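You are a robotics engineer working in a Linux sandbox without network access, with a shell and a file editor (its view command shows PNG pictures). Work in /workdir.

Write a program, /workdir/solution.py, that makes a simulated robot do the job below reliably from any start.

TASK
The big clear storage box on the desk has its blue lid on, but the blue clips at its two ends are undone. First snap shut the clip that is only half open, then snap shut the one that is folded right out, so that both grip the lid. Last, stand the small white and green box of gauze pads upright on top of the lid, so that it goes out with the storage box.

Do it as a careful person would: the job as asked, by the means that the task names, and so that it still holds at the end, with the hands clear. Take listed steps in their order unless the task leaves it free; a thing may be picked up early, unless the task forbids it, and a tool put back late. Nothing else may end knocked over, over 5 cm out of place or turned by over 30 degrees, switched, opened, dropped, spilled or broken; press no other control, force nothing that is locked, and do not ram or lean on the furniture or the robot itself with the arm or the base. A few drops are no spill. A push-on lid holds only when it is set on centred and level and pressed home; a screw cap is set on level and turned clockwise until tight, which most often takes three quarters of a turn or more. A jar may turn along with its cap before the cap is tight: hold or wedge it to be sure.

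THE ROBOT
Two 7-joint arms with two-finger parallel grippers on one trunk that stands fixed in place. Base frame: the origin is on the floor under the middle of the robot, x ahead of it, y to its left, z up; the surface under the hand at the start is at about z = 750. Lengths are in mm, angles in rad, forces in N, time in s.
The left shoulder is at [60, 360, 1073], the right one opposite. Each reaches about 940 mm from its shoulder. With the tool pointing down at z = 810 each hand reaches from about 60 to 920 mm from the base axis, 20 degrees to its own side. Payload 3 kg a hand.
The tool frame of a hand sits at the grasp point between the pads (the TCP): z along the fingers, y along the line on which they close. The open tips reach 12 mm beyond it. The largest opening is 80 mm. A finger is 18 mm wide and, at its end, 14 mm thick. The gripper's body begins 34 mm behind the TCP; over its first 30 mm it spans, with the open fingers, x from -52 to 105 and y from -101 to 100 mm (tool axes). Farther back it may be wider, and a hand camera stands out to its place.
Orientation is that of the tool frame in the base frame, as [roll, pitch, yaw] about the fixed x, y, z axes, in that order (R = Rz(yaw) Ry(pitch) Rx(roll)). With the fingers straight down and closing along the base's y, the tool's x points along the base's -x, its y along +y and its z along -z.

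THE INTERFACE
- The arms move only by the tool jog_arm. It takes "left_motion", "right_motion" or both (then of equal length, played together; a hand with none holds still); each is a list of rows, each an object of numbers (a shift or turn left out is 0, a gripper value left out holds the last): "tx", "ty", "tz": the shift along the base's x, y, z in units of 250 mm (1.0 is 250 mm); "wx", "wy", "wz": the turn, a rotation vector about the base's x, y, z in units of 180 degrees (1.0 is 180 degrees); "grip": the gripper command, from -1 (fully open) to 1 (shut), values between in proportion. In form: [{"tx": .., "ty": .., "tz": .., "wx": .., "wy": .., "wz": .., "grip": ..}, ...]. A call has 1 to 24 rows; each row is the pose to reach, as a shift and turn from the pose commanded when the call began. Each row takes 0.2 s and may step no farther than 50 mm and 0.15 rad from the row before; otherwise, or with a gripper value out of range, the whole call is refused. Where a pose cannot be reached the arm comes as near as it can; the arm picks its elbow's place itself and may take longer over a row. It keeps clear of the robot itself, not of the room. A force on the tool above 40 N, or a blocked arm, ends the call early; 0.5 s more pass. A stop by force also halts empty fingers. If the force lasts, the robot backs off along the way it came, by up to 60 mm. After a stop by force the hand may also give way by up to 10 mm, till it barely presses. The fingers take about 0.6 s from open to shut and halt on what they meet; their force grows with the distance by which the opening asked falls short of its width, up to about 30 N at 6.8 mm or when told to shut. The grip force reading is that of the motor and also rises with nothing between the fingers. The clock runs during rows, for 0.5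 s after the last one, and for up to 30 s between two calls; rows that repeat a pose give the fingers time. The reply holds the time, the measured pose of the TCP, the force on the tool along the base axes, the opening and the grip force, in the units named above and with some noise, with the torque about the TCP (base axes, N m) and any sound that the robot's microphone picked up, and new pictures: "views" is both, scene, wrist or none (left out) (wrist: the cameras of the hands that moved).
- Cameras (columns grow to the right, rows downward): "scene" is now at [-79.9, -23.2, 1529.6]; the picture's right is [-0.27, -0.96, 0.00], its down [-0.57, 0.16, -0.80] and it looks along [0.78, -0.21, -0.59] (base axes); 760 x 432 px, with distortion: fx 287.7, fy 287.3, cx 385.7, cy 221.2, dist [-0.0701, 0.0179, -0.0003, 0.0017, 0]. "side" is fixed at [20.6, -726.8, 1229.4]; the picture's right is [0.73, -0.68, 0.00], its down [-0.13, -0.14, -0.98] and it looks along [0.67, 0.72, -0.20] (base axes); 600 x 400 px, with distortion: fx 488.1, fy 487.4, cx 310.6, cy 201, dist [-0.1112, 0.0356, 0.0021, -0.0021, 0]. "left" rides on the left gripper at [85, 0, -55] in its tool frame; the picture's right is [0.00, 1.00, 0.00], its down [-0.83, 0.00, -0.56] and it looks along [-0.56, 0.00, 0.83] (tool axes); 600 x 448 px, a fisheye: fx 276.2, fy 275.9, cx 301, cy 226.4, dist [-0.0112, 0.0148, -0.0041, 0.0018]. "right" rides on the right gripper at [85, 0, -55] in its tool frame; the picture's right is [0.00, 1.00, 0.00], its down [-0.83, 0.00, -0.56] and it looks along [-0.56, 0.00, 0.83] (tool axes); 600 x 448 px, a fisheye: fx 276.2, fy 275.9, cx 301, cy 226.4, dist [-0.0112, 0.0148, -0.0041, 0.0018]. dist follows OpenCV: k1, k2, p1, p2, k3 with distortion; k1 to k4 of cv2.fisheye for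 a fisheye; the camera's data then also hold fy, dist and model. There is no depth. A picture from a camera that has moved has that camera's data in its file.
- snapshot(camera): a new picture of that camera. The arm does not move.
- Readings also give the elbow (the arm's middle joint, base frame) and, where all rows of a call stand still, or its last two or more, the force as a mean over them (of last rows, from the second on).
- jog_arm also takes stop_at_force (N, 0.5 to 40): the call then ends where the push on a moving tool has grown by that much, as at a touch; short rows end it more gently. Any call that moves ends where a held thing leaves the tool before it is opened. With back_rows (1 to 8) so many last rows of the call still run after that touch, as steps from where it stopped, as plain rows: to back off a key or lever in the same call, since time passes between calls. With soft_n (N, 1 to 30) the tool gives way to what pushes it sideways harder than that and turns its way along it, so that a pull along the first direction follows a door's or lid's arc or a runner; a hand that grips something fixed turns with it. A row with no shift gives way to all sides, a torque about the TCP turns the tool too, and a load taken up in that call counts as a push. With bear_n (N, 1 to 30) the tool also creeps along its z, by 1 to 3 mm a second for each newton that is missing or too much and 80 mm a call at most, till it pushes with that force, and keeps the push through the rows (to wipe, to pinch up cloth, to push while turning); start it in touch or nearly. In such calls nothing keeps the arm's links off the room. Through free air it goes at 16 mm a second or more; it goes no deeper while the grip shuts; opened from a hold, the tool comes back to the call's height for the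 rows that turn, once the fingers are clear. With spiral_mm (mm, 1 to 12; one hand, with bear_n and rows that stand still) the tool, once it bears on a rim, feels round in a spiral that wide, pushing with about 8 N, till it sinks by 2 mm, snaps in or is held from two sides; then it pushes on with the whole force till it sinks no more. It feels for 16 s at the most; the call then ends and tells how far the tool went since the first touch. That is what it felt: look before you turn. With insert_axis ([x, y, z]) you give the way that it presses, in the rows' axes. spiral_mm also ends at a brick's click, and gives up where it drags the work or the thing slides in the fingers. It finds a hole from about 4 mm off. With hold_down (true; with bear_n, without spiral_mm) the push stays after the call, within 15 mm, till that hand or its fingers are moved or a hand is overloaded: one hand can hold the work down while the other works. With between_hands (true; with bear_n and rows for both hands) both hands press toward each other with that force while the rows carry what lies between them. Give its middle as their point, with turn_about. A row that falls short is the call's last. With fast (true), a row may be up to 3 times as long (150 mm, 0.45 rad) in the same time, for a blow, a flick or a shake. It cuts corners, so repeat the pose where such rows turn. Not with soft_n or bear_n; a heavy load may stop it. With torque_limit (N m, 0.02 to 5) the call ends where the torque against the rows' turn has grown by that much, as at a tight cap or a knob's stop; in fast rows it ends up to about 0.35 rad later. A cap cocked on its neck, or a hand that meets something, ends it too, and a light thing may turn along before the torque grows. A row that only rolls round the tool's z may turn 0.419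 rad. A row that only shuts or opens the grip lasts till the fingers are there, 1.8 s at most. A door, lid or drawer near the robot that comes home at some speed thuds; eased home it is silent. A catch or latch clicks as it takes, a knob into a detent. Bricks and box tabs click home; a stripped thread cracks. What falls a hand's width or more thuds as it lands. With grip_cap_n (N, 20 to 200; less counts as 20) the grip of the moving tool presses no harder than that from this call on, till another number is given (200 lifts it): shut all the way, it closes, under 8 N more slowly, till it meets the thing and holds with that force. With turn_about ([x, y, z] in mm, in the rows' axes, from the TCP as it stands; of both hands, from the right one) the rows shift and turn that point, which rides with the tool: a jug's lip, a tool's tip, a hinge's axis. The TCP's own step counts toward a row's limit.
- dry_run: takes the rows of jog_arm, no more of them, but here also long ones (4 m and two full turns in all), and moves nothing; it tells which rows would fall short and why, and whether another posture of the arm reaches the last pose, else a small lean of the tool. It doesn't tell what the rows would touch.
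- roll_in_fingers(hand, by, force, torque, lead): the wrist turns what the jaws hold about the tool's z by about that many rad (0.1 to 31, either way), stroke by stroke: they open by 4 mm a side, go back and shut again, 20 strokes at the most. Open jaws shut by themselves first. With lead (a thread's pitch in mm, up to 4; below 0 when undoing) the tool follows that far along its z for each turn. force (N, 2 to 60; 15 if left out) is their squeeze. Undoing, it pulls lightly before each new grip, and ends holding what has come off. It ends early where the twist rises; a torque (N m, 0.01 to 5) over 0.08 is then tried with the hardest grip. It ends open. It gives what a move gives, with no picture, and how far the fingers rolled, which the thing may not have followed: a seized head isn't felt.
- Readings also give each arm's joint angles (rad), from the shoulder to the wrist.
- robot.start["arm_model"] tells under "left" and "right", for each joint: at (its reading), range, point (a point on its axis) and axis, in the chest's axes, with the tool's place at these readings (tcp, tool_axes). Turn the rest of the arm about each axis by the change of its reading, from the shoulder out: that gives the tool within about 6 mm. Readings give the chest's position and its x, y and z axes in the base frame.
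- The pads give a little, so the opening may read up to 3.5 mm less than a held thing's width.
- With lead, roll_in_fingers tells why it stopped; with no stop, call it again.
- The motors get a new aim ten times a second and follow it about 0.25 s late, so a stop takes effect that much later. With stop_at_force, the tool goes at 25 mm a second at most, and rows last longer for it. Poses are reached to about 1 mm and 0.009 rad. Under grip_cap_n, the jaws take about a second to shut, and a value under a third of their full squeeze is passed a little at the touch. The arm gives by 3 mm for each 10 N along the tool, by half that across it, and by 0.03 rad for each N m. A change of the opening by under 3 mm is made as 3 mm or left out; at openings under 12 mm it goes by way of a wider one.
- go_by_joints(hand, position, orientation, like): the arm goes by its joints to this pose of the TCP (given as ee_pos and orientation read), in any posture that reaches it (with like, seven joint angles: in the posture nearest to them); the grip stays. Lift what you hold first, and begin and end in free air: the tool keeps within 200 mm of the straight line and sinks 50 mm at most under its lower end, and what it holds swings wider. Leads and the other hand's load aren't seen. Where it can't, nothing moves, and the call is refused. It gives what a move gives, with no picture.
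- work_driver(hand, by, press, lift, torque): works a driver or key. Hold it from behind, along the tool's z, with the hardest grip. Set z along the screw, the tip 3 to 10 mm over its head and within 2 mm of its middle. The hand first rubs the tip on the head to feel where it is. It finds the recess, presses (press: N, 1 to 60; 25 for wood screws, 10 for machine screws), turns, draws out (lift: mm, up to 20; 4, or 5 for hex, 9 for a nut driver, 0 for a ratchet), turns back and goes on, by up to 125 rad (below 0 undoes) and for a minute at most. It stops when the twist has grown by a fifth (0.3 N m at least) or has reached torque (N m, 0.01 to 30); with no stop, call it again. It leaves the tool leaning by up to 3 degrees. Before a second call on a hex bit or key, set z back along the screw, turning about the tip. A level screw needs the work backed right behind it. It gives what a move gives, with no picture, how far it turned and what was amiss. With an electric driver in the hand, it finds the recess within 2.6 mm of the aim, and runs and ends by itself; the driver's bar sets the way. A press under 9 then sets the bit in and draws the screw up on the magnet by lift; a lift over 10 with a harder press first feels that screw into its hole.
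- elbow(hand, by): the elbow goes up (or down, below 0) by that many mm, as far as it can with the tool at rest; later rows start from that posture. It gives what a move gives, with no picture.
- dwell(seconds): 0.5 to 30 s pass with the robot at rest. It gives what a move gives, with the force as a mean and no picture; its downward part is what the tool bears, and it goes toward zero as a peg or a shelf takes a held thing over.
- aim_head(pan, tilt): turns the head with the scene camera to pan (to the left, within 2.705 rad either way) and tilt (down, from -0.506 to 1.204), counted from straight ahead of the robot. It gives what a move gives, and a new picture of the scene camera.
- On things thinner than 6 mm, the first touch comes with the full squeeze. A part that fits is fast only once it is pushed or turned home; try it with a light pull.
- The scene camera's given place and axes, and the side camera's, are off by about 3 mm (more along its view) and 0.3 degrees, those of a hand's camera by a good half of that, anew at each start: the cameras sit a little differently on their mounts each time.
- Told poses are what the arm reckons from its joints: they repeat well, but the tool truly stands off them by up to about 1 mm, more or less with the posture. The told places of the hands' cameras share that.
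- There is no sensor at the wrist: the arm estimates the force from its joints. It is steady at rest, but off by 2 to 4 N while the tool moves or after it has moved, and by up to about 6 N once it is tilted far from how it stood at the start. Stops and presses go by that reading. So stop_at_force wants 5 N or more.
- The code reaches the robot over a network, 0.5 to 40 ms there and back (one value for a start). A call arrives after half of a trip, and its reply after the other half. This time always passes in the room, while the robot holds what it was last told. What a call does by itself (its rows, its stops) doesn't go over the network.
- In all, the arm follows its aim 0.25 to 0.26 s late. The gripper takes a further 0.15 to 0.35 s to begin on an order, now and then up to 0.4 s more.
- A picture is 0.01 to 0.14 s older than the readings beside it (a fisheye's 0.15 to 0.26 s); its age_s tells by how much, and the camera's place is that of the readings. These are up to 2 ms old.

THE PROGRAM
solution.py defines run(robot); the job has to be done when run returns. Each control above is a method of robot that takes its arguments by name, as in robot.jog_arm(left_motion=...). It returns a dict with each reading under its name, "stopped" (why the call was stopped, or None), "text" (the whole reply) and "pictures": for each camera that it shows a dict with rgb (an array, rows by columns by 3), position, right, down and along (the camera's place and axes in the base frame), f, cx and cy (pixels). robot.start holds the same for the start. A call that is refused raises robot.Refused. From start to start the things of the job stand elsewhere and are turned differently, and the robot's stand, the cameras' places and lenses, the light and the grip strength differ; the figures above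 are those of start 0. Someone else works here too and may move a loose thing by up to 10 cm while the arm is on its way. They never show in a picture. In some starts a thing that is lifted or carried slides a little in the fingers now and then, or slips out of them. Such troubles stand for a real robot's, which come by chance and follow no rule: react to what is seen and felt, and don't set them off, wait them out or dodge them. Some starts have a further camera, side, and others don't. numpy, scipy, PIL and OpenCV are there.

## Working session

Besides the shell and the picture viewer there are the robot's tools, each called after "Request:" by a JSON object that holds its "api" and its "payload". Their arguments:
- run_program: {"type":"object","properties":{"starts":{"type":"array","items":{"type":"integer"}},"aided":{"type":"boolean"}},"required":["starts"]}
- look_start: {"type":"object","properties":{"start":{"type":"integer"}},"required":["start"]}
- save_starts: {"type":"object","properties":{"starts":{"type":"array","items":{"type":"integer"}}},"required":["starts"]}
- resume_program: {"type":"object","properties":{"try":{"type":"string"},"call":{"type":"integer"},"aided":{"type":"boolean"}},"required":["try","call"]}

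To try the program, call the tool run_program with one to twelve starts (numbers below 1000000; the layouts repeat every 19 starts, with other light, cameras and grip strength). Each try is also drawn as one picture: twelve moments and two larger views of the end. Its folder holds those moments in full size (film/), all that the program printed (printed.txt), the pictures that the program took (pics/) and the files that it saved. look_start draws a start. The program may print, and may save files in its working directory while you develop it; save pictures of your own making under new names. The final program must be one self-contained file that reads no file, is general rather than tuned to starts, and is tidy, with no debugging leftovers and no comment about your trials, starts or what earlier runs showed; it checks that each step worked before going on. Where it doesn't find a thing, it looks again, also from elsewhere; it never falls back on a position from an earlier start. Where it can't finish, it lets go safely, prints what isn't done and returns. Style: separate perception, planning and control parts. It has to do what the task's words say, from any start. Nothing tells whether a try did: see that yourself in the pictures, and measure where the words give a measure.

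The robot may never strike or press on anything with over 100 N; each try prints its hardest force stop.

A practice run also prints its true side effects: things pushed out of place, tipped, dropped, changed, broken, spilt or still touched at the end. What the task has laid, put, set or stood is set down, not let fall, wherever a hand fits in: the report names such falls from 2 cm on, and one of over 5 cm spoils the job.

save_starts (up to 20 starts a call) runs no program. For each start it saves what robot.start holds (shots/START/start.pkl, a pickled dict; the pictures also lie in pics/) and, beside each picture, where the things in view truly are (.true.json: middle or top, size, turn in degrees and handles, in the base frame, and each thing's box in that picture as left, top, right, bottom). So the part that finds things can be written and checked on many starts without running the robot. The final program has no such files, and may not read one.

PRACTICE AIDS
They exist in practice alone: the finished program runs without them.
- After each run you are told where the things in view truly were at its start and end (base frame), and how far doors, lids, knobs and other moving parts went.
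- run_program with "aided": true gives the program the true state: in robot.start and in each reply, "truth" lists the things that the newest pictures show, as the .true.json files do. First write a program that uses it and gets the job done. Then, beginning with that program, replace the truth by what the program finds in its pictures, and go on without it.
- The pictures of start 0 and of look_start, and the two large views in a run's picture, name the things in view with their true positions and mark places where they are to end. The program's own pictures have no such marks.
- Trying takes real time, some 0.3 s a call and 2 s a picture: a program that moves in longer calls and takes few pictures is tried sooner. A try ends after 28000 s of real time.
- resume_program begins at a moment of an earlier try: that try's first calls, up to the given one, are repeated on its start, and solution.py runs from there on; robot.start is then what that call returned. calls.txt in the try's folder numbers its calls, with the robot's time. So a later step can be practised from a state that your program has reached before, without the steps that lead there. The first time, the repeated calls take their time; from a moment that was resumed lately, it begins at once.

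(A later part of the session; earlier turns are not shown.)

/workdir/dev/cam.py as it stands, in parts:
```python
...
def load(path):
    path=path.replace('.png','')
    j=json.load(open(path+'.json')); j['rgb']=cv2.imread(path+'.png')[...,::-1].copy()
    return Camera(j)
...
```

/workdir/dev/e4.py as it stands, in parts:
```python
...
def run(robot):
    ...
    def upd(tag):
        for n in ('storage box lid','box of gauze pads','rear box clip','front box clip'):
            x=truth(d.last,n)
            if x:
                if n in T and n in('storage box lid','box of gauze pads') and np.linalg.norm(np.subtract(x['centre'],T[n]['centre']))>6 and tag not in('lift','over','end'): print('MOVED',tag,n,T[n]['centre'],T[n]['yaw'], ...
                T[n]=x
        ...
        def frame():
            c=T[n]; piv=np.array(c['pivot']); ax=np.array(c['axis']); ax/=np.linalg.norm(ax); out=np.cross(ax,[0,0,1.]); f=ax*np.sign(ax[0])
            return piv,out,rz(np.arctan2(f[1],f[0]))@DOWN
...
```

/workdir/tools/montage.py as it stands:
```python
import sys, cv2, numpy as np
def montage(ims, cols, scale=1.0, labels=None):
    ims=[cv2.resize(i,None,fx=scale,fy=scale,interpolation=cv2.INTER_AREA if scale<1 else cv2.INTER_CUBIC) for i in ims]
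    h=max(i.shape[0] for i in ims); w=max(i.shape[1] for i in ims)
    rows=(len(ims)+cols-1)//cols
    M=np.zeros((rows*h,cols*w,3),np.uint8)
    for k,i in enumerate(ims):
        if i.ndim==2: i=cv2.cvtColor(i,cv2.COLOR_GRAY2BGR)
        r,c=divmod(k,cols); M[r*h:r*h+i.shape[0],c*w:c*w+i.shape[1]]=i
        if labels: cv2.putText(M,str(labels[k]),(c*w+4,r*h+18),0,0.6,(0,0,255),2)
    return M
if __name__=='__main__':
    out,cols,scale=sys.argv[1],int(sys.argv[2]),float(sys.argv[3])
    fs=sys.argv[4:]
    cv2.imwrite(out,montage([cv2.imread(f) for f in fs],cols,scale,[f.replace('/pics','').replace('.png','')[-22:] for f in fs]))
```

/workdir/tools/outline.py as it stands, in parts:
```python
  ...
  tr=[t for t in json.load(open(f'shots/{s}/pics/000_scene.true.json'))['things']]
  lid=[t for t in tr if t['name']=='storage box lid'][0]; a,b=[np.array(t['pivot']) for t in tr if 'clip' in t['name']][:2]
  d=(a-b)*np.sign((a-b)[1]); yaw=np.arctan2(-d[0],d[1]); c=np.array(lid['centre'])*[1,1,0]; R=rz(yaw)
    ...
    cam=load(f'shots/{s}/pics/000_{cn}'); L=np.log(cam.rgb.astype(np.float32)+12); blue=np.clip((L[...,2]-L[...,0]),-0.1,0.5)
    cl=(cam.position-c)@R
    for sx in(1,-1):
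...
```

```bash
cd /workdir; mkdir -p src; cat > src/1_head.py <<'EOF'
"""Snap shut the two clips of the storage box, then stand the gauze carton on its lid.

Lengths are in mm, angles in rad, forces in N, all in the robot's base frame unless noted.
The file has four parts: the shapes of the things, perception, planning and control.
"""
import itertools
from dataclasses import dataclass, replace
from functools import cached_property

import cv2
import numpy as np
from scipy.spatial.transform import Rotation

# ======================================================================================
# Shapes of the things
# ======================================================================================

UP = np.array([0.0, 0.0, 1.0])
DESK_Z = 750.0

# The lid's frame has x across the lid and y along it, with the clips at +y and -y.
LID_TOP_Z = DESK_Z + 205.0
RIM_TOP_Z = DESK_Z + 182.0
RIM_FOOT_Z = DESK_Z + 163.0
LID_HALF = np.array([180.0, 283.0])
LID_CORNER_RADIUS = 70.0
LID_QUARTER_OUTLINE = np.array([
    (180.0, 0.0), (180.0, 200.0), (178.3, 218.0), (175.2, 230.0), (169.8, 241.0), (162.6, 250.2),
    (154.7, 258.2), (145.6, 264.7), (136.0, 270.0), (125.4, 273.3), (114.5, 275.7), (90.5, 278.3),
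    (66.0, 280.4), (0.0, 282.5)])

# A clip is an L: a plate that rises from the hinge and a flap that comes to lie on the rim.
# Its points are given as (outward, upward) from the hinge when it is shut.
HINGE_REACH = 283.0
HINGE_Z = DESK_Z + 153.0
CLIP_HALF_WIDTH = 59.0
CLIP_PROFILE = np.array([(8.6, -4.0), (8.6, 38.0), (-41.0, 38.0)])
CLIP_FULLY_OPEN = np.radians(80)

# The carton's frame has x along its width, y through its thickness and z toward its top.
CARTON_HALF = np.array([36.0, 13.0, 52.5])
# Its print, as (half width, from z, to z, how green, how dark) on both big faces.
CARTON_PRINT = ((36, 48.0, 53, 1.0, 0.8), (24, 34, 42, 0.0, 0.6), (8, 14, 24, 0.5, 0.35),
                (13, -11, 4, 0.5, 0.35), (36, -34, -30, 0.7, 0.4), (36, -53, -34, 0.4, 0.15))

# The hand in its tool frame.
FINGER_TIP = 12.0
FINGER_THICKNESS = 14.0
PALM = 34.0
HAND_CAMERA = np.array([85.0, 0.0, -55.0])
FULL_OPENING = 80.0


def turn_x(angle):
    return Rotation.from_rotvec([angle, 0.0, 0.0]).as_matrix()


def turn_y(angle):
    return Rotation.from_rotvec([0.0, angle, 0.0]).as_matrix()


def turn_z(angle):
    """Rotation about the vertical; an array of angles gives a stack of matrices."""
    return Rotation.from_rotvec(np.asarray(angle, float)[..., None] * UP).as_matrix()


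def wrapped(angle, period=2 * np.pi):
    return (angle + period / 2) % period - period / 2


def unit(vectors):
    return vectors / np.maximum(np.linalg.norm(vectors, axis=-1, keepdims=True), 1e-9)


def lattice(*axes):
    """All combinations of the values given for each axis, one per row."""
    return np.stack(np.meshgrid(*axes, indexing="ij"), -1).reshape(-1, len(axes))


@dataclass(frozen=True)
class Lid:
    """Where the storage box stands. An end is +1 or -1, along the lid's y."""
    x: float
    y: float
    yaw: float

    @property
    def centre(self):
        return np.array([self.x, self.y, 0.0])

    def to_base(self, points):
        return np.asarray(points, float) @ turn_z(self.yaw).T + self.centre

    def from_base(self, points):
        return (np.asarray(points, float) - self.centre) @ turn_z(self.yaw)

    def outward(self, end):
        return end * turn_z(self.yaw)[:, 1]

    def clip_point(self, end, angle, outward, upward, across=0.0):
        """Where a point of a clip is while the clip stands open by that angle."""
        reach = HINGE_REACH + outward * np.cos(angle) + upward * np.sin(angle)
        z = HINGE_Z - outward * np.sin(angle) + upward * np.cos(angle)
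        return self.to_base(np.stack(np.broadcast_arrays(across, end * reach, z), -1))

    def gap_to(self, points):
        """Distance from the points to the storage box with its clips shut; below 0 inside."""
        local = self.from_base(points)

        def beside(half, radius):
            over = np.abs(local[..., :2]) - half + radius
            return np.linalg.norm(np.maximum(over, 0), axis=-1) + np.minimum(over.max(-1), 0) - radius

        clips = np.array([CLIP_HALF_WIDTH + 3, HINGE_REACH + 10])
        side = np.minimum(beside(LID_HALF, LID_CORNER_RADIUS), beside(clips, 0.0))
        above = local[..., 2] - LID_TOP_Z
        return np.hypot(np.maximum(side, 0), np.maximum(above, 0)) + np.minimum(np.maximum(side, above), 0)


# The faces that the carton can rest on, each with the carton's axes at no yaw.
RESTS = {"foot": np.eye(3), "face": turn_x(np.pi / 2), "side": turn_y(np.pi / 2), "head": turn_x(np.pi)}


@dataclass(frozen=True)
class Carton:
    """How the carton of gauze pads rests, on the desk or the lid at the height of support."""
    x: float
    y: float
    yaw: float
    rest: str
    support: float

    @property
    def axes(self):
        return turn_z(self.yaw) @ RESTS[self.rest]

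    @property
    def half(self):
        """Half its size along the level axes of its yaw and along the vertical."""
        return np.abs(RESTS[self.rest]) @ CARTON_HALF

    @property
    def centre(self):
        return np.array([self.x, self.y, self.support + self.half[2]])

    @property
    def corners(self):
        return self.centre + (lattice([-1, 1], [-1, 1], [-1, 1]) * CARTON_HALF) @ self.axes.T

    @property
    def stands_on_lid(self):
        return self.rest == "foot" and self.support == LID_TOP_Z


EOF
cat > src/2_perception.py <<'EOF'
# ======================================================================================
# Perception
# ======================================================================================

class View:
    """One picture with its lens model and the colour measures taken from it."""

    def __init__(self, picture):
        self.rgb = np.asarray(picture["rgb"], np.float32)
        self.position = np.asarray(picture["position"], float)
        self.axes = Rotation.from_matrix([picture["right"], picture["down"], picture["along"]]).as_matrix()
        self.focal = np.array([picture["f"], picture.get("fy", picture["f"])], float)
        self.middle = np.array([picture["cx"], picture["cy"]], float)
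        self.dist = np.asarray(picture.get("dist", np.zeros(5)), float)
        self.on_hand = picture.get("model") == "fisheye"

    def project(self, points):
        """The pixels of the points, and whether each is in the picture and not behind the hand."""
        x, y, z = np.moveaxis(((points - self.position) @ self.axes.T).astype(np.float32), -1, 0)
        k = self.dist.astype(np.float32)
        if self.on_hand:
            radius = np.maximum(np.hypot(x, y), 1e-6)
            angle = np.arctan2(radius, z)
            square = angle * angle
            scale = angle * (1 + square * (k[0] + square * (k[1] + square * (k[2] + square * k[3])))) / radius
            u, v = x * scale, y * scale
            behind_hand = (y > 0.55 * z) | ((y > 0.22 * z) & (np.abs(x) < z))
            seen = (angle < 1.03) & ~behind_hand
        else:
            ahead = np.maximum(z, 1.0)
            x, y = np.clip(x / ahead, -3, 3), np.clip(y / ahead, -3, 3)
            square = x * x + y * y
            scale = 1 + square * (k[0] + square * (k[1] + square * k[4]))
            u = x * scale + 2 * k[2] * x * y + k[3] * (square + 2 * x * x)
            v = y * scale + k[2] * (square + 2 * y * y) + 2 * k[3] * x * y
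            seen = (z > 1.0) & (square < 4.0)
        pixels = (np.stack([u, v], -1) * self.focal + self.middle).astype(np.float32)
        last = np.array(self.rgb.shape[1::-1]) - 2
        return pixels, seen & np.all((pixels >= 1) & (pixels <= last), axis=-1)

    def sample(self, measure, points):
        """A measure's values where the points appear, and which of the points are seen."""
        pixels, seen = self.project(points)
        flat = pixels.reshape(-1, 2)
        rows = np.pad(flat, ((0, -len(flat) % 1024), (0, 0))).reshape(-1, 1024, 2)
        values = cv2.remap(measure, rows, None, cv2.INTER_LINEAR).reshape(-1, *measure.shape[2:])
        return values[:len(flat)].reshape(seen.shape + measure.shape[2:]), seen

    def pixel_size(self, points):
        return np.linalg.norm(points - self.position, axis=-1) / self.focal[0]

    @cached_property
    def logs(self):
        return np.log(cv2.GaussianBlur(self.rgb, (0, 0), 0.6) + 12.0)

    @cached_property
    def coolness(self):
        """Well over 0 on the lid, near 0 on white and grey, well below 0 on wood."""
        return self.logs[..., 2] - self.logs[..., 0]

    @cached_property
    def blueness(self):
        """1 on the lid's blue and 0 elsewhere."""
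        greenish = self.logs[..., 1] - self.logs[..., 0]
        return np.clip((np.minimum(self.coolness, 2 * greenish) - 0.2) / 0.2, 0, 1)

    @cached_property
    def blue_excess(self):
        """Blue minus red: being linear, it changes fastest right on a blurred edge."""
        return self.rgb[..., 2] - self.rgb[..., 0]

    @cached_property
    def tint(self):
        """Low on the carton, high on both the wood and the lid."""
        return np.abs(self.coolness)

    @cached_property
    def ink(self):
        """How green and how dark each pixel is."""
        red, green, blue = np.moveaxis(np.log(cv2.GaussianBlur(self.rgb, (0, 0), 1.3) + 12.0), -1, 0)
        return np.dstack([np.minimum(green - red, green - blue + 0.05), -0.5 * green])


def level_grid(low, high, step, z):
    """A map's points at one height; the rows run along x and the columns along y."""
    xs, ys = np.arange(low[0], high[0], step), np.arange(low[1], high[1], step)
    return lattice(xs, ys, [z]).reshape(len(xs), len(ys), 3)


# ---------------------------------------------------------------------------- the lid

def lid_outline(spacing=6.0):
    """Points all round the lid's rim, with their outward normals, in the lid's frame."""
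    quarter = LID_QUARTER_OUTLINE
    half = np.vstack([quarter, quarter[-2:0:-1] * [-1, 1]])
    loop = np.vstack([half, -half, half[:1]])
    run = np.concatenate([[0], np.cumsum(np.linalg.norm(np.diff(loop, axis=0), axis=1))])
    at = np.arange(0, run[-1], spacing)
    points = np.stack([np.interp(at, run, loop[:, 0]), np.interp(at, run, loop[:, 1]), 0 * at], -1)
    return points, np.cross(unit(np.roll(points, -1, 0) - np.roll(points, 1, 0)), UP)


def search_lid(views):
    """The place and turn at which the lid's shape best covers the blue in the views."""
    step = 6.0
    grid = level_grid((100, -1100), (1300, 1100), step, RIM_TOP_Z)
    votes = np.zeros(grid.shape[:2], np.float32)
    for view in views:
        blue, seen = view.sample(view.blueness, grid)
        votes += np.where(seen, blue - 0.4, 0)
    outline = lid_outline()[0]
    size = int(np.linalg.norm(LID_HALF) / step)
    best, lid = -np.inf, None
    for yaw in np.radians(np.arange(-90, 90, 2.0)):
        shape = np.zeros((2 * size + 1, 2 * size + 1), np.float32)
        cv2.fillPoly(shape, [np.int32(((outline @ turn_z(yaw).T)[:, 1::-1] / step + size) * 16)], 1.0, shift=4)
        _, score, _, (column, row) = cv2.minMaxLoc(cv2.filter2D(votes, -1, shape, borderType=cv2.BORDER_CONSTANT))
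        if score > best:
            best, lid = score, Lid(*grid[row, column, :2], yaw)
    return lid


def rim_offsets(view, lid, reach):
    """How far outside the model's rim the blue ends, at the rim points that the view shows.

    Gives the points and normals in the base frame, the offsets, and which showed an edge.
    """
    points, normals = lid_outline()
    beside_clip = (np.abs(points[:, 0]) > CLIP_HALF_WIDTH + 16)
    points, normals = lid.to_base(points[beside_clip]), normals[beside_clip] @ turn_z(lid.yaw).T
    faces_camera = np.sum((view.position - points) * normals, axis=1) > 0
    points[:, 2] = np.where(faces_camera, RIM_FOOT_Z, RIM_TOP_Z)
    steps = np.linspace(-1, 1, 41) * (reach + 3 * view.pixel_size(points))[:, None]
    across = points[:, None] + steps[..., None] * normals[:, None]
    excess, seen = view.sample(view.blue_excess, across)
    blue, _ = view.sample(view.blueness, across)
    fall = -np.gradient(cv2.GaussianBlur(excess, (7, 1), 0), axis=1)
    fall = np.maximum(fall - 0.6 * fall.max(axis=1, keepdims=True), 0) + 1e-9
    offsets = np.sum(fall * steps, axis=1) / fall.sum(axis=1)
    edge = (blue[:, :4].mean(axis=1) > 0.5) & (blue[:, -4:].mean(axis=1) < 0.5)
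    seen = seen.all(axis=1)
    return points[seen], normals[seen], offsets[seen], edge[seen]


def fit_lid(views, lid):
    """Lays the rim onto the edges of the blue. Gives None if too little of it agrees."""
    for reach in (20, 12, 7, 4, 4):
        slopes, offsets, weights, shown = [], [], [], 0
        for view in views:
            points, normals, offset, edge = rim_offsets(view, lid, reach)
            shown += len(edge)
            points, normals = points[edge], normals[edge]
            slopes.append(np.column_stack([normals[:, :2], np.cross(points - lid.centre, normals)[:, 2] / 250]))
            offsets.append(offset[edge])
            weights.append(1 / (0.8 + view.pixel_size(points)))
        slopes, offsets, weights = np.vstack(slopes), np.concatenate(offsets), np.concatenate(weights)
        shift = np.zeros(3)
        for _ in range(6):
            misses = (offsets - slopes @ shift) * weights
            trust = weights ** 2 / (1 + (4 * misses / reach) ** 2)
            shift = np.linalg.solve((slopes.T * trust) @ slopes + 0.05 * np.eye(3), (slopes.T * trust) @ offsets)
        lid = Lid(lid.x + shift[0], lid.y + shift[1], lid.yaw + shift[2] / 250)
    agreeing = slopes[np.abs(misses) < 2.0]
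    pinned = np.linalg.eigvalsh(agreeing.T @ agreeing)[0] > 0.8
    return lid if pinned and len(agreeing) > 0.45 * shown else None


def find_lid(views, expected=None):
    """The lid near where it is expected or, failing that, anywhere. None if it is not seen."""
    lid = fit_lid(views, expected) if expected else None
    if lid is None:
        found = search_lid(views)
        if expected:
            found = replace(found, yaw=expected.yaw + wrapped(found.yaw - expected.yaw, np.pi))
        lid = fit_lid(views, found)
    return lid


def clip_angle(view, lid, end):
    """How far a clip stands open, from the blue that juts out beyond the rim."""
    step = 0.5
    grid = level_grid((-110, HINGE_REACH - 20), (110, HINGE_REACH + 110), step, RIM_TOP_Z)
    blue, seen = view.sample(view.blueness, lid.to_base(grid * [1, end, 1]))
    camera = lid.from_base(view.position) * [1, end, 1]

    def covered(*polygons):
        mask = np.zeros(blue.shape, np.uint8)
        for polygon in polygons:
            rays = lid.from_base(polygon) * [1, end, 1] - camera
            cast = camera + rays * (RIM_TOP_Z - camera[2]) / rays[:, 2:]
            cv2.fillPoly(mask, [np.int32((cast - grid[0, 0])[:, 1::-1] / step * 16)], 1, shift=4)
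        return mask > 0

    rim = lid.to_base(lid_outline()[0])
    votes = np.where(seen & ~covered(rim + UP * RIM_TOP_Z, rim + UP * RIM_FOOT_Z), blue - 0.5, 0)
    across = CLIP_HALF_WIDTH * np.array([-1, -1, 1, 1])
    plates = [CLIP_PROFILE[[i, i + 1, i + 1, i]].T for i in (0, 1)]
    angles = np.radians(np.arange(-6.0, 90.0, 1.0))
    scores = [votes[covered(*(lid.clip_point(end, angle, *plate, across) for plate in plates))].sum()
              for angle in angles]
    return angles[np.argmax(scores)]


# ---------------------------------------------------------------------------- the carton

def carton_edges():
    """Points on the carton's edges: place, direction, length stood for, and both faces' normals."""
    visible_half = CARTON_HALF - 0.8
    rows = []
    for along, first, second in ((0, 1, 2), (1, 0, 2), (2, 0, 1)):
        count = int(CARTON_HALF[along] / 7) + 1
        for sign_1, sign_2, part in lattice([-1, 1], [-1, 1], np.linspace(-0.8, 0.8, count)):
            direction, normal_1, normal_2 = np.eye(3)[along], sign_1 * np.eye(3)[first], sign_2 * np.eye(3)[second]
            place = (part * direction + normal_1 + normal_2) * visible_half
            rows.append((place, direction * CARTON_HALF[along] / count, normal_1, normal_2))
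    return [np.array(column) for column in zip(*rows)]


def carton_faces():
    """The printed faces and the plain foot: normal, points, and their green and dark ink."""
    faces = []
    for sign in (-1, 1):
        points = lattice(np.arange(-30, 31, 10.0), [sign * 12.5], np.arange(-48, 51, 4.9))
        ink = np.zeros((len(points), 2))
        for half_width, low, high, green, dark in CARTON_PRINT:
            ink[(np.abs(points[:, 0]) < half_width) & (points[:, 2] > low) & (points[:, 2] < high)] = green, dark
        faces.append((np.array([0.0, sign, 0.0]), points, ink))
        points = lattice([-32.5, -24, -12, 0, 12, 24, 32.5], [-5, -2, 2, 5], [sign * 52.0])
        ink = np.outer((np.abs(points[:, 0]) < 30) & (sign > 0), [0.5, 0.35])
        faces.append((np.array([0.0, 0.0, sign]), points, ink))
    return faces


CARTON_EDGES = carton_edges()
CARTON_FACES = carton_faces()


def outline_scores(view, centres, axes, spread):
    """For each pose, from 0 to 1: how well the carton's outline parts pale from coloured."""
    places, spans, normals_1, normals_2 = CARTON_EDGES
    rays = np.einsum("nji,nj->ni", axes, view.position - centres)[:, None] - places
    on_outline = np.sum(rays * normals_1, axis=-1) * np.sum(rays * normals_2, axis=-1) < 0
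    sideways = np.cross(spans, unit(rays))
    weights = on_outline * np.linalg.norm(sideways, axis=-1)
    sideways = unit(sideways) * np.sign(np.sum(sideways * (normals_1 + normals_2), axis=-1))[..., None]
    sideways *= np.maximum(spread, 1.2 * view.pixel_size(centres))[:, None, None]
    to_base = np.swapaxes(axes, 1, 2)
    inside, seen_inside = view.sample(view.tint, (places - sideways) @ to_base + centres[:, None])
    outside, seen_outside = view.sample(view.tint, (places + sideways) @ to_base + centres[:, None])
    contrast = np.tanh((outside - inside) / 0.3) * seen_inside * seen_outside
    return np.sum(weights * contrast, axis=1) / np.maximum(weights.sum(axis=1), 1e-6)


def print_scores(view, centres, axes):
    """For each pose, from -1 to 1: how well the faces turned to the view show their print."""
    total, shown = np.zeros(len(centres)), np.full(len(centres), 1e-6)
    for normal, points, ink in CARTON_FACES:
        middles = centres + axes @ points.mean(axis=0)
        facing = np.maximum(np.sum(unit(view.position - middles) * (axes @ normal), axis=1) - 0.1, 0)
        if not facing.any():
            continue
        measured, seen = view.sample(view.ink, points @ np.swapaxes(axes, 1, 2) + centres[:, None])
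        measured = (measured - measured.mean(axis=1, keepdims=True)).reshape(len(centres), -1)
        unevenness = measured.std(axis=1)
        if ink.any():
            expected = (ink - ink.mean(axis=0)).ravel()
            match = measured @ expected / len(expected) / expected.std() / np.hypot(unevenness, 0.015)
        else:
            match = 0.5 - np.minimum(unevenness / 0.04, 1.0)
        weight = facing * np.sqrt(len(points))
        total += weight * match * seen.all(axis=1)
        shown += weight
    return total / np.maximum(shown, 2.0)


def carton_scores(views, carton, shifts, spread):
    """How well the views show the carton after each shift in x, y and yaw."""
    centres = carton.centre + shifts * [1, 1, 0]
    axes = turn_z(shifts[:, 2]) @ carton.axes
    return np.mean([outline_scores(view, centres, axes, spread) + 0.6 * print_scores(view, centres, axes)
                    for view in views], axis=0)


def fit_carton(views, carton):
    """Climbs from a rough place to the best one; gives the carton and its score."""
    for step, spread in ((4.0, 5.0), (2.0, 3.0), (1.0, 1.8), (0.5, 1.2)):
        shifts = lattice(*[np.arange(-1, 2)] * 3) * [step, step, step / 45]
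        for _ in range(6):
            best = shifts[np.argmax(carton_scores(views, carton, shifts, spread))]
            if not best.any():
                break
            carton = replace(carton, x=carton.x + best[0], y=carton.y + best[1], yaw=carton.yaw + best[2])
    return carton, carton_scores(views, carton, np.zeros((1, 3)), 2.5)[0]


def pale_spots(view, lid, carton, low, high, count):
    """Places for the middle of the carton's upper face: pale, with green ink and colour near by."""
    step = 4.0
    grid = level_grid(low, high, step, carton.support + 2 * carton.half[2])
    tint, seen = view.sample(view.tint, grid)
    green = view.sample(view.ink, grid)[0][..., 0]
    pale = np.float32(np.clip((0.45 - tint) / 0.25, 0, 1) * seen)
    inked = np.float32(np.clip((green + 0.01) / 0.06, 0, 1) * (tint < 0.4) * seen)
    width = carton.half[:2].min() / step
    score = (cv2.GaussianBlur(pale, (0, 0), 0.7 * width) - cv2.GaussianBlur(pale, (0, 0), 60 / step)
             + 1.5 * cv2.GaussianBlur(inked, (0, 0), width))
    over_lid = lid.gap_to(grid * [1, 1, 0] + UP * RIM_FOOT_Z) < -25
    score[over_lid != (carton.support == LID_TOP_Z)] = 0
    peaks = np.argwhere((score >= cv2.dilate(score, np.ones((9, 9)))) & (score > 0.25))
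    return [grid[row, column] for row, column in sorted(peaks, key=lambda peak: -score[tuple(peak)])[:count]]


def find_cartons(views, lid, low, high):
    """Ways in which the carton may rest within a region, as (carton, score), the best first."""
    shifts = lattice(np.arange(-18, 19, 6.0), np.arange(-18, 19, 6.0), np.radians(np.arange(0, 180, 12.0)))
    found = []
    for support, rest in itertools.product((DESK_Z, LID_TOP_Z), RESTS):
        blank = Carton(0.0, 0.0, 0.0, rest, support)
        for x, y, _ in pale_spots(views[0], lid, blank, low, high, count=4):
            carton = replace(blank, x=x, y=y)
            centres, axes = carton.centre + shifts * [1, 1, 0], turn_z(shifts[:, 2]) @ carton.axes
            scores = outline_scores(views[0], centres, axes, 6.0)
            if scores.max() < 0.25:
                continue
            dx, dy, yaw = shifts[np.argmax(scores)]
            for flip in (0.0, np.pi) if rest in ("face", "side") else (0.0,):
                found.append(fit_carton(views, replace(carton, x=x + dx, y=y + dy, yaw=yaw + flip)))
    return sorted(found, key=lambda entry: -entry[1])


EOF
cat > tools/util.py <<'EOF'
import sys,json,glob,pickle,time,os
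import numpy as np, cv2
sys.path[:0]=['/workdir/tools']
from montage import montage
exec(''.join(open(f).read() for f in sorted(glob.glob('/workdir/src/[1-3]_*.py'))))
def loadv(path):
    path=path.replace('.png',''); j=json.load(open(path+'.json')); j['rgb']=cv2.imread(path+'.png')[...,::-1].copy(); return View(j)
def things(s):
    T={}
    for f in glob.glob(f'/workdir/shots/{s%19}/pics/*.true.json'):
        for t in json.load(open(f))['things']: T[t['name']]=t
    return T
def true_lid(T):
    a,b=np.array(T['rear box clip']['pivot']),np.array(T['front box clip']['pivot']); d=a-b; c=T['storage box lid']['centre']
    return Lid(c[0],c[1],np.arctan2(-d[0],d[1]))
def draw(view,carton=None,lid=None,im=None,col=(0,0,255)):
    im=view.rgb[...,::-1].astype(np.uint8).copy() if im is None else im
    if carton:
        C=carton.corners
        for i in range(8):
            for b in (1,2,4):
                if not i&b:
                    uv=view.project(np.linspace(C[i],C[i|b],6))[0]; cv2.polylines(im,[np.int32(uv*16)],False,(255,0,255) if (i&1 and b!=1) else col,1,cv2.LINE_AA,4)
    if lid:
        uv=view.project(lid.to_base(lid_outline()[0]+UP*RIM_TOP_Z))[0]; cv2.polylines(im,[np.int32(uv*16)],True,col,1,cv2.LINE_AA,4)
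    return im
EOF
cat > tools/t_lid.py <<'EOF'
from util import *
E=[]
for s in range(39):
    T=things(s); L=true_lid(T); V={c:loadv(f'shots/{s}/pics/000_{c}') for c in('scene','left','right')}
    row=[]
    for vs in (list(V.values()),[V['scene']],[V['left']],[V['right']]):
        l=find_lid(vs); row.append([np.nan]*3 if l is None else [*L.from_base(l.centre)[:2],np.degrees(l.yaw-L.yaw)])
    E.append(row); l=find_lid([V['left'],V['right']])
    print(s,[round(np.degrees(clip_angle(V[h],l,e))) for h,e in(('left',1),('right',-1))],end='; ')
E=np.array(E); print(); print('nan',np.isnan(E[...,0]).sum(0)); print('mean',np.nanmean(E,0).round(1).tolist()); print('std',np.nanstd(E,0).round(1).tolist()); print('max',np.nanmax(abs(E),0).round(1).tolist())
EOF
time python3 tools/t_lid.py
```

```text
0 [40, 79]; 1 [44, 75]; 2 [37, 76]; 3 [31, 73]; 4 [29, 72]; 5 [42, 81]; 6 [40, 75]; 7 [35, 74]; 8 [39, 78]; 9 [37, 78]; 10 [38, 73]; 11 [44, 78]; 12 [34, 74]; 13 [41, 81]; 14 [36, 75]; 15 [36, 76]; 16 [45, 81]; 17 [37, 75]; 18 [36, 76]; 19 [40, 76]; 20 [36, 74]; 21 [34, 70]; 22 [37, 76]; 23 [8, 77]; 24 [35, 78]; 25 [28, 75]; 26 [38, 74]; 27 [38, 78]; 28 [38, 81]; 29 [35, 71]; 30 [39, 74]; 31 [40, 78]; 32 [42, 77]; 33 [36, 81]; 34 [36, 80]; 35 [44, 75]; 36 [42, 75]; 37 [41, 77]; 38 [44, 76]; 
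nan [0 0 0 0]
mean [[-1.0, -0.1, -0.0], [0.1, 1.3, 0.1], [-1.1, 0.5, 0.1], [-1.2, -1.4, -0.1]]
std [[1.8, 1.1, 0.3], [4.4, 3.4, 0.3], [1.9, 1.5, 0.2], [2.2, 1.4, 0.2]]
max [[7.4, 2.9, 1.1], [9.7, 8.6, 0.7], [7.6, 3.5, 0.7], [5.7, 3.8, 0.7]]
real	0m56.862s
user	0m56.717s
sys	0m0.230s
```

```bash
cd /workdir; cat > tools/t_carton.py <<'EOF'
from util import *
ims=[]
for s in map(int,sys.argv[2:]):
    T=things(s); L=true_lid(T); g=T['box of gauze pads']; v=loadv(f'shots/{s}/pics/000_{sys.argv[1]}')
    if not v.project(np.array(g['centre'])+UP*50)[1]: print(s,'unseen'); continue
    t=time.time(); F=find_cartons([v],L,(250,-1000),(1100,1000))
    good=[(c,q) for c,q in F if c.rest=='foot' and np.hypot(c.x-g['centre'][0],c.y-g['centre'][1])<15]
    near=[(c,q) for c,q in F if (c,q) not in good and np.hypot(c.x-g['centre'][0],c.y-g['centre'][1])<150]
    far=[(c,q) for c,q in F if np.hypot(c.x-g['centre'][0],c.y-g['centre'][1])>=150]
    f=lambda l:'%s %.2f'%(l[0][0].rest,l[0][1]) if l else '-'
    e='%.0f %.0f %.0f'%(good[0][0].x-g['centre'][0],good[0][0].y-g['centre'][1],np.degrees(wrapped(good[0][0].yaw-np.radians(g['yaw']),np.pi))) if good else ''
    print(s,f(good),e,'|',f(near),'|',f(far),'%.1fs'%(time.time()-t))
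EOF
python3 tools/t_carton.py left $(seq 0 38) | paste - - | column -t -s$'\t'
```

```text
bash: column: command not found
```

```bash
cd /workdir; python3 tools/t_carton.py left $(seq 0 38) | paste - - 
```

```text
0 foot 0.98 0 -1 -0 | head 0.40 | foot 0.42 1.0s	1 -  | face 0.35 | face 0.52 0.9s
2 -  | face 0.49 | face 0.36 0.8s	3 -  | face 0.29 | head 0.43 0.9s
4 -  | face 0.25 | foot 0.48 0.9s	5 foot 0.86 -4 -0 1 | head 0.63 | foot 0.51 1.0s
6 -  | side 0.32 | face 0.66 0.8s	7 -  | side 0.33 | foot 0.51 0.9s
8 -  | - | face 0.52 1.0s	9 -  | - | side 0.36 0.8s
10 -  | - | head 0.50 1.2s	11 -  | side 0.39 | face 0.44 1.0s
12 -  | - | face 0.56 1.1s	13 -  | side 0.35 | side 0.50 0.9s
14 -  | - | side 0.43 0.9s	15 foot 1.13 -2 -0 -0 | side 0.50 | foot 0.41 1.1s
16 -  | - | side 0.51 1.0s	17 -  | - | side 0.58 1.2s
18 -  | - | head 0.45 0.9s	19 -  | - | head 0.39 1.0s
20 -  | - | side 0.41 1.1s	21 -  | face 0.43 | face 0.38 0.9s
22 foot 0.92 0 -4 -1 | head 0.46 | side 0.48 1.1s	23 -  | face 0.24 | head 0.50 1.0s
24 foot 0.77 0 -4 1 | head 0.47 | foot 0.50 1.0s	25 -  | face 0.42 | side 0.41 0.8s
26 -  | - | face 0.62 0.9s	27 -  | face 0.33 | side 0.47 0.9s
28 -  | side 0.26 | side 0.47 1.0s	29 -  | - | foot 0.54 1.1s
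30 -  | face 0.27 | foot 0.47 1.0s	31 -  | - | side 0.49 0.9s
32 -  | - | side 0.44 1.0s	33 -  | - | side 0.43 0.8s
34 -  | side 0.36 | face 0.43 0.9s	35 -  | side 0.36 | side 0.48 0.8s
36 -  | - | face 0.53 1.0s	37 -  | - | face 0.61 1.2s
38 -  | face 0.24 | side 0.45 0.9s	
```

```bash
cd /workdir; cat > tools/v1.py <<'EOF'
from util import *
ims=[]
for s in (1,2,3,4,6,8,10,12,13,17):
    T=things(s); g=T['box of gauze pads']; v=loadv(f'shots/{s}/pics/000_left')
    c=Carton(g['centre'][0],g['centre'][1],np.radians(g['yaw']),'foot',DESK_Z)
    u,w=v.project(c.centre)[0].astype(int); u=np.clip(u,45,555); w=np.clip(w,45,400); sl=np.s_[w-45:w+45,u-45:u+45]
    g8=lambda a:np.clip(a,0,255).astype(np.uint8)
    ims.append(np.vstack([g8(v.rgb[sl][...,::-1]),cv2.cvtColor(g8(v.tint[sl]*255),8),cv2.cvtColor(g8(v.ink[sl][...,0]*600+128),8)]))
    c2,q=fit_carton([v],c); print(s,round(q,2),outline_scores(v,c2.centre[None],c2.axes[None],2.5).round(2),print_scores(v,c2.centre[None],c2.axes[None]).round(2),v.sample(v.coolness,c.centre[None]+UP*52)[0].round(2),v.sample(v.ink,c.centre[None]+UP*52)[0].round(2))
cv2.imwrite('view/z.png',montage(ims,10,1.8))
EOF
python3 tools/v1.py
```

```text
1 0.88 [0.56] [0.54] [-0.08] [[ 0.02 -2.67]]
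2 0.84 [0.59] [0.42] [-0.03] [[ 0.03 -2.66]]
3 0.69 [0.46] [0.39] [-0.05] [[ 0.05 -2.7 ]]
4 0.79 [0.54] [0.41] [-0.07] [[ 0.01 -2.72]]
6 0.75 [0.56] [0.31] [0.11] [[ 0.08 -2.63]]
8 0.7 [0.48] [0.37] [0.1] [[ 0.06 -2.72]]
10 0.86 [0.55] [0.51] [0.05] [[ 0.06 -2.78]]
12 0.43 [0.33] [0.16] [-0.] [[ 0.   -2.79]]
13 1.07 [0.73] [0.57] [0.03] [[ 0.11 -2.69]]
17 0.4 [0.33] [0.12] [-0.] [[ 0.   -2.79]]
```

View /workdir/view/z.png

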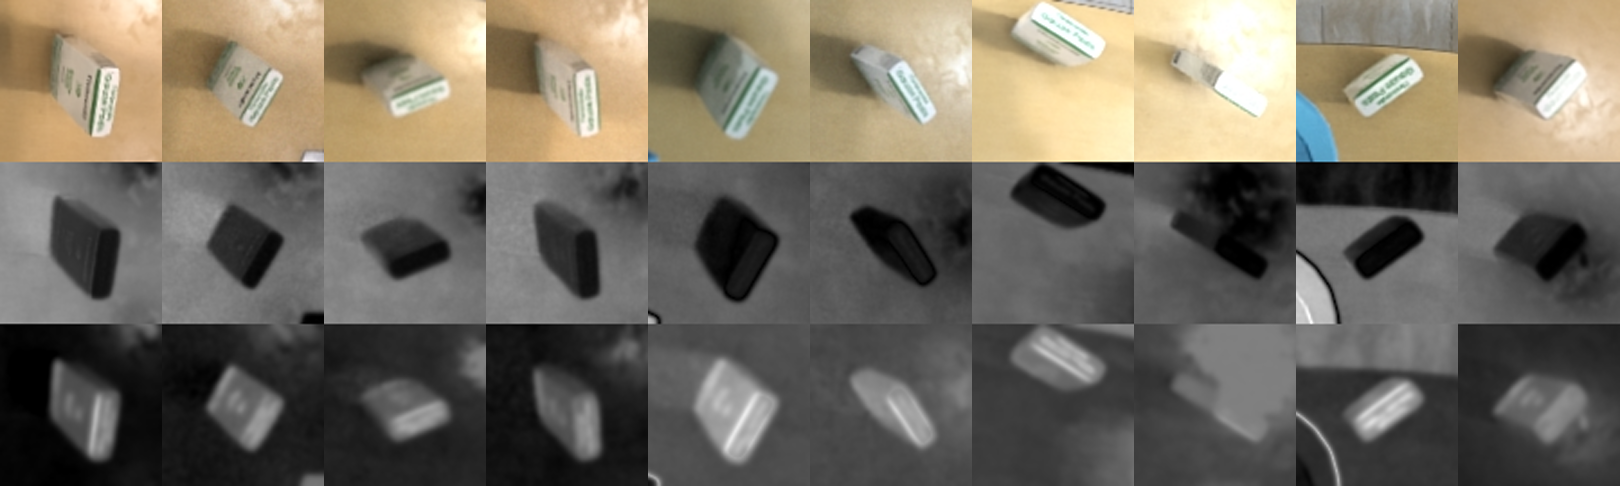

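```bash
cd /workdir; python3 - <<'EOF'
p='src/2_perception.py'; s=open(p).read()
a=s.index('def pale_spots'); 
s=s[:a]+'''def pale_blobs(view, z, low, high, count):
    """Rays from the camera to pale blobs of about the carton's size within a region at height z."""
    step = 4.0
    grid = level_grid(low - 60, high + 60, step, z)
    tint, seen = view.sample(view.tint, grid)
    pale = np.float32(np.clip(0.55 - tint, 0, 0.45) * seen)

    def blurred(size):
        weight = cv2.GaussianBlur(np.float32(seen), (0, 0), size / step)
        return cv2.GaussianBlur(pale, (0, 0), size / step) / np.maximum(weight, 0.3)

    score = (blurred(14.0) - blurred(45.0)) * seen
    peaks = np.argwhere((score >= cv2.dilate(score, np.ones((9, 9)))) & (score > 0.03))
    return [grid[tuple(peak)] - view.position for peak in sorted(peaks, key=lambda peak: -score[tuple(peak)])[:count]]


def rough_cartons(view, lid, low, high):
    """For each pale blob and way of resting, the place that best fits its outline, the best first."""
    offsets = np.arange(-21, 22, 7.0)
    shifts = lattice(offsets, offsets, np.radians(np.arange(0, 180, 15.0)))
    found = []
    for support in (DESK_Z, LID_TOP_Z):
        for ray, rest in itertools.product(pale_blobs(view, support + 40, low, high, count=40), RESTS):
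            carton = Carton(0.0, 0.0, 0.0, rest, support)
            x, y, _ = view.position + ray * (carton.centre[2] - view.position[2]) / ray[2]
            over_lid = lid.gap_to(np.array([x, y, RIM_FOOT_Z])) < -20
            if over_lid != (support == LID_TOP_Z) or np.any((x, y) < low) or np.any((x, y) > high):
                continue
            carton = replace(carton, x=x, y=y)
            scores = outline_scores(view, carton.centre + shifts * [1, 1, 0], turn_z(shifts[:, 2]) @ carton.axes, 6.0)
            dx, dy, yaw = shifts[np.argmax(scores)]
            found.append((scores.max(), replace(carton, x=x + dx, y=y + dy, yaw=yaw)))
    return [carton for _, carton in sorted(found, key=lambda entry: -entry[0])]


def find_cartons(views, lid, low, high):
    """Ways in which the carton may rest within a region, as (carton, score), the best first."""
    found = []
    for view in views:
        for carton in rough_cartons(view, lid, np.asarray(low, float), np.asarray(high, float))[:12]:
            showing = [other for other in views if other is view or shows(other, lid, carton)]
            for flip in (0.0, np.pi) if carton.rest in ("face", "side") else (0.0,):
                found.append(fit_carton(showing, replace(carton, yaw=carton.yaw + flip)))
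    return sorted(found, key=lambda entry: -entry[1])


'''
s=s.replace('''def pale_blobs(''','''def shows(view, lid, carton):
    """Whether the carton would be in the view, clear of the storage box."""
    sight = np.linspace(carton.centre, view.position, 60)
    return view.project(carton.corners)[1].mean() > 0.7 and lid.gap_to(sight[sight[:, 2] > RIM_FOOT_Z]).min() > 0


def pale_blobs(''')
s=s.replace('''        """Low on the carton, high on both the wood and the lid."""
        return np.abs(self.coolness)''','''        """Low on the carton; high on the wood, the lid and whatever is dark."""
        light = cv2.GaussianBlur(self.rgb.max(axis=-1), (0, 0), 1.3)
        return np.abs(self.coolness) + np.clip((70 - light) / 80, 0, 1)''')
s=s.replace('''    contrast = np.tanh((outside - inside) / 0.3) * seen_inside * seen_outside''','''    contrast = np.tanh((outside - inside) / 0.15) * np.clip((0.7 - inside) / 0.25, 0, 1) * seen_inside * seen_outside''')
s=s.replace("+ 0.6 * print_scores","+ print_scores")
open(p,'w').write(s)
EOF
python3 tools/t_carton.py left $(seq 0 38) | paste - - 
```

```text
0 foot 1.40 0 -1 -1 | side 0.52 | foot 0.86 1.9s	1 foot 1.34 -0 -0 0 | head 0.86 | face 0.79 1.9s
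2 foot 1.27 -2 -2 -1 | head 0.95 | side 0.82 2.0s	3 foot 1.12 -0 -4 -1 | head 0.80 | face 0.82 1.9s
4 foot 1.21 3 -4 2 | head 0.82 | side 0.75 1.9s	5 foot 1.31 -4 -0 0 | head 0.93 | side 0.85 1.8s
6 foot 1.18 -1 3 -1 | head 0.99 | side 0.91 1.9s	7 foot 1.04 -1 -4 1 | head 0.72 | foot 0.84 1.9s
8 foot 1.14 -1 1 2 | head 0.97 | head 0.90 2.1s	9 foot 1.10 -2 -2 1 | head 0.78 | face 0.84 2.0s
10 foot 1.32 0 -1 2 | head 0.85 | face 0.84 1.8s	11 foot 1.43 2 2 -1 | head 0.55 | face 0.87 2.1s
12 -  | - | head 0.57 2.2s	13 foot 1.51 -0 2 1 | head 0.56 | face 0.78 2.3s
14 foot 1.34 -0 -1 -0 | head 0.71 | face 0.92 2.2s	15 foot 1.55 -3 -0 1 | side 0.64 | side 0.82 2.2s
16 foot 0.69 0 3 2 | head 0.79 | side 0.87 1.9s	17 foot 0.68 -2 -3 -0 | head 0.75 | side 0.86 1.8s
18 foot 1.55 -7 -2 1 | side 0.79 | side 0.69 2.0s	19 foot 1.25 -4 1 -1 | head 0.56 | head 0.76 2.2s
20 foot 1.09 0 0 0 | head 0.81 | side 0.75 2.0s	21 foot 1.32 -2 -4 -2 | head 0.92 | side 0.91 2.0s
22 foot 1.45 -0 -4 -2 | head 0.68 | face 0.87 2.0s	23 foot 1.43 1 -1 0 | head 0.76 | face 1.00 2.1s
24 foot 1.22 0 -4 1 | head 0.72 | head 0.74 2.0s	25 foot 1.26 -1 -2 0 | head 0.75 | side 0.73 1.9s
26 foot 1.28 -4 -1 1 | head 0.92 | face 0.83 2.0s	27 foot 1.47 0 -2 2 | side 0.88 | side 0.80 2.1s
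28 foot 1.07 -1 -2 2 | head 0.71 | side 0.79 2.1s	29 foot 0.53 0 -4 -0 | head 0.53 | face 0.76 1.9s
30 foot 1.12 -3 2 -4 | head 0.64 | face 0.81 2.3s	31 foot 1.13 -1 0 -0 | head 0.86 | face 0.80 2.1s
32 foot 0.58 5 -12 -1 | head 0.58 | side 0.82 2.0s	33 foot 1.21 -2 3 -1 | side 0.70 | face 0.55 2.4s
34 foot 1.42 -3 -3 1 | head 0.55 | side 0.88 1.7s	35 foot 1.01 -0 1 3 | head 0.71 | side 1.01 2.0s
36 foot 0.66 -6 0 -0 | head 0.76 | side 0.66 1.8s	37 foot 1.08 2 2 -2 | side 0.67 | face 0.71 1.6s
38 foot 1.38 -1 -0 -1 | head 0.68 | face 0.80 2.2s	
```

```bash
cd /workdir; cat > solution.py <<'EOF'
def run(robot):
    for rows in ([{'tz':-0.5}],[{'tz':-0.5},{'tx':2.5},{'tx':0}],[{'wz':0.3},{'wz':0.6},{'wz':0.9}],[{'wz':-0.3},{'wz':-0.6},{'wz':-0.9}],[{'ty':-2.0}]):
        r=robot.dry_run(left_motion=rows)
        print({k:v for k,v in r.items() if k not in('text',)},repr(r['text']))
    r=robot.jog_arm(left_motion=[{'wz':0.04*k} for k in range(1,24)])
    print(r['stopped'],r['left_orientation'],[l for l in r['text'].split('\n') if not l.startswith(('left_','right_','chest'))],[k for k in r if not k.startswith(('left_','right_'))])
EOF
```

```text
(no output)
```

Request:
{"api": "run_program", "payload": {"starts": [1], "aided": true}}

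```text
start 1: the program ran to its end; ended at 6 s after 6 calls; force stops 0; side effects: none; picture: runs/008_start1/film.png
truly, at the start (base frame, mm): rear box clip middle [630.0, 197.0, 927.0], turned to 42.0 degrees (shut 0.0, open 80.0); front box clip middle [630.0, -408.0, 913.0], turned to 80.0 degrees (shut 0.0, open 80.0); box of gauze pads middle [592.0, 453.0, 802.0], turned 6.0 degrees; storage box lid middle [630.0, -100.0, 940.0], turned -180.0 degrees
truly, at the end (base frame, mm): rear box clip middle [630.0, 197.0, 927.0], turned to 42.0 degrees (shut 0.0, open 80.0); front box clip middle [630.0, -408.0, 913.0], turned to 80.0 degrees (shut 0.0, open 80.0); box of gauze pads middle [592.0, 453.0, 802.0], turned 6.0 degrees; storage box lid middle [630.0, -100.0, 940.0], turned -180.0 degrees
truly, parts that move: rear box clip turns from 0 (shut) to 80 (open) degrees: 42 at the start, 42 to 42 on the way, 42 at the end; front box clip turns from 0 (shut) to 80 (open) degrees: 80 at the start, 80 to 80 on the way, 80 at the end
 at the shoulder); short by 1.0 mm and 0.105 rad; another posture of the arm reaches the last pose)'
{'stopped': None, 'every row is in reach': '', 'truth': [{'name': 'rear box clip', 'centre': [630.0, 197.0, 927.0], 'handles': [[630.0, 211.0, 924.0]], 'moves': 'turns', 'axis': [-1.0, 0.0, 0.0], 'pivot': [630.0, 183.0, 903.0], 'now': 42.0, 'shut_open': [0.0, 80.0]}, {'name': 'front box clip', 'centre': [630.0, -408.0, 913.0], 'handles': [[630.0, -418.0, 902.0]], 'moves': 'turns', 'axis': [1.0, 0.0, 0.0], 'pivot': [630.0, -383.0, 903.0], 'now': 80.0, 'shut_open': [0.0, 80.0]}, {'name': 'box of gauze pads', 'centre': [592.0, 453.0, 802.0], 'size': [72.0, 26.0, 105.0], 'yaw': 6.0, 'tilt': 0, 'foot_top_z':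 [750.0, 855.0]}, {'name': 'storage box lid', 'centre': [630.0, -100.0, 940.0], 'size': [359.0, 566.0, 30.0], 'yaw': -180.0, 'tilt': 0, 'foot_top_z': [925.0, 955.0]}], 'pictures': {}} 'every row is in reach'
{'stopped': None, 'left hand would fall short': 'row 1 (row 1: the arm would meet the other arm; short by 178.0 mm and 0.0 rad; no clear posture reaches the last pose from here)', 'truth': [{'name': 'rear box clip', 'centre': [630.0, 197.0, 927.0], 'handles': [[630.0, 211.0, 924.0]], 'moves': 'turns', 'axis': [-1.0, 0.0, 0.0], 'pivot': [630.0, 183.0, 903.0], 'now': 42.0, 'shut_open': [0.0, 80.0]}, {'name': 'front box clip', 'centre': [630.0, -408.0, 913.0], 'handles': [[630.0, -418.0, 902.0]], 'moves': 'turns', 'axis': [1.0, 0.0, 0.0], 'pivot': [630.0, -383.0, 903.0], 'now': 80.0, 'shut_open': [0.0, 80.0]}, {'name': 'box of gauze pads', 'centre': [592.0, 453.0, 802.0], 'size': [72.0, 26.0, 105.0], 'yaw': 6.0, 'tilt': 0, 'foot_top_z': [750.0, 855.0]}, {'name': 'storage box lid', 'centre': [630.0, -100.0, 940.0], 'size': [359.0, 566.0, 30.0], 'yaw': -180.0, 'tilt': 0, 'foot_top_z': [925.0, 955.0]}], 'pictures': {}} 'left hand would fall short: row 1 (row 1: the arm would meet the other arm; short by 178.0 mm and 0.0 rad; no clear posture reaches the last pose from here)'
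None [3.14, 0.002, -0.414] ['t: 5.7', 'left hand out of reach, approached as far as the arm can: row 23 (row 23: joint 2, 7 at its end (1 is at the shoulder); short by 1.0 mm and 0.157 rad)', "left joints allow a turn about the tool's z of: [6.283, 0.0]", 'head pan, tilt: [0.07, 0.567]'] ['stopped', 'text', 't', 'left hand out of reach, approached as far as the arm can', "left joints allow a turn about the tool's z of", 'chest position', 'chest axes', 'head pan, tilt', 'truth', 'pictures']
```

```bash
cd /workdir; grep -o "\} ['\"].*$" runs/008_start1/printed.txt | cut -c1-330
```

```text
} 'every row is in reach'
} 'left hand would fall short: row 2, 3 (row 2: the arm is stretched; short by 342.0 mm and 0.0 rad; another posture of the arm reaches the last pose)'
} 'left hand would fall short: row 3 (row 3: joint 2, 7 at its end (1 is at the shoulder); short by 1.0 mm and 0.105 rad; another posture of the arm reaches the last pose)'
} 'every row is in reach'
} 'left hand would fall short: row 1 (row 1: the arm would meet the other arm; short by 178.0 mm and 0.0 rad; no clear posture reaches the last pose from here)'
```

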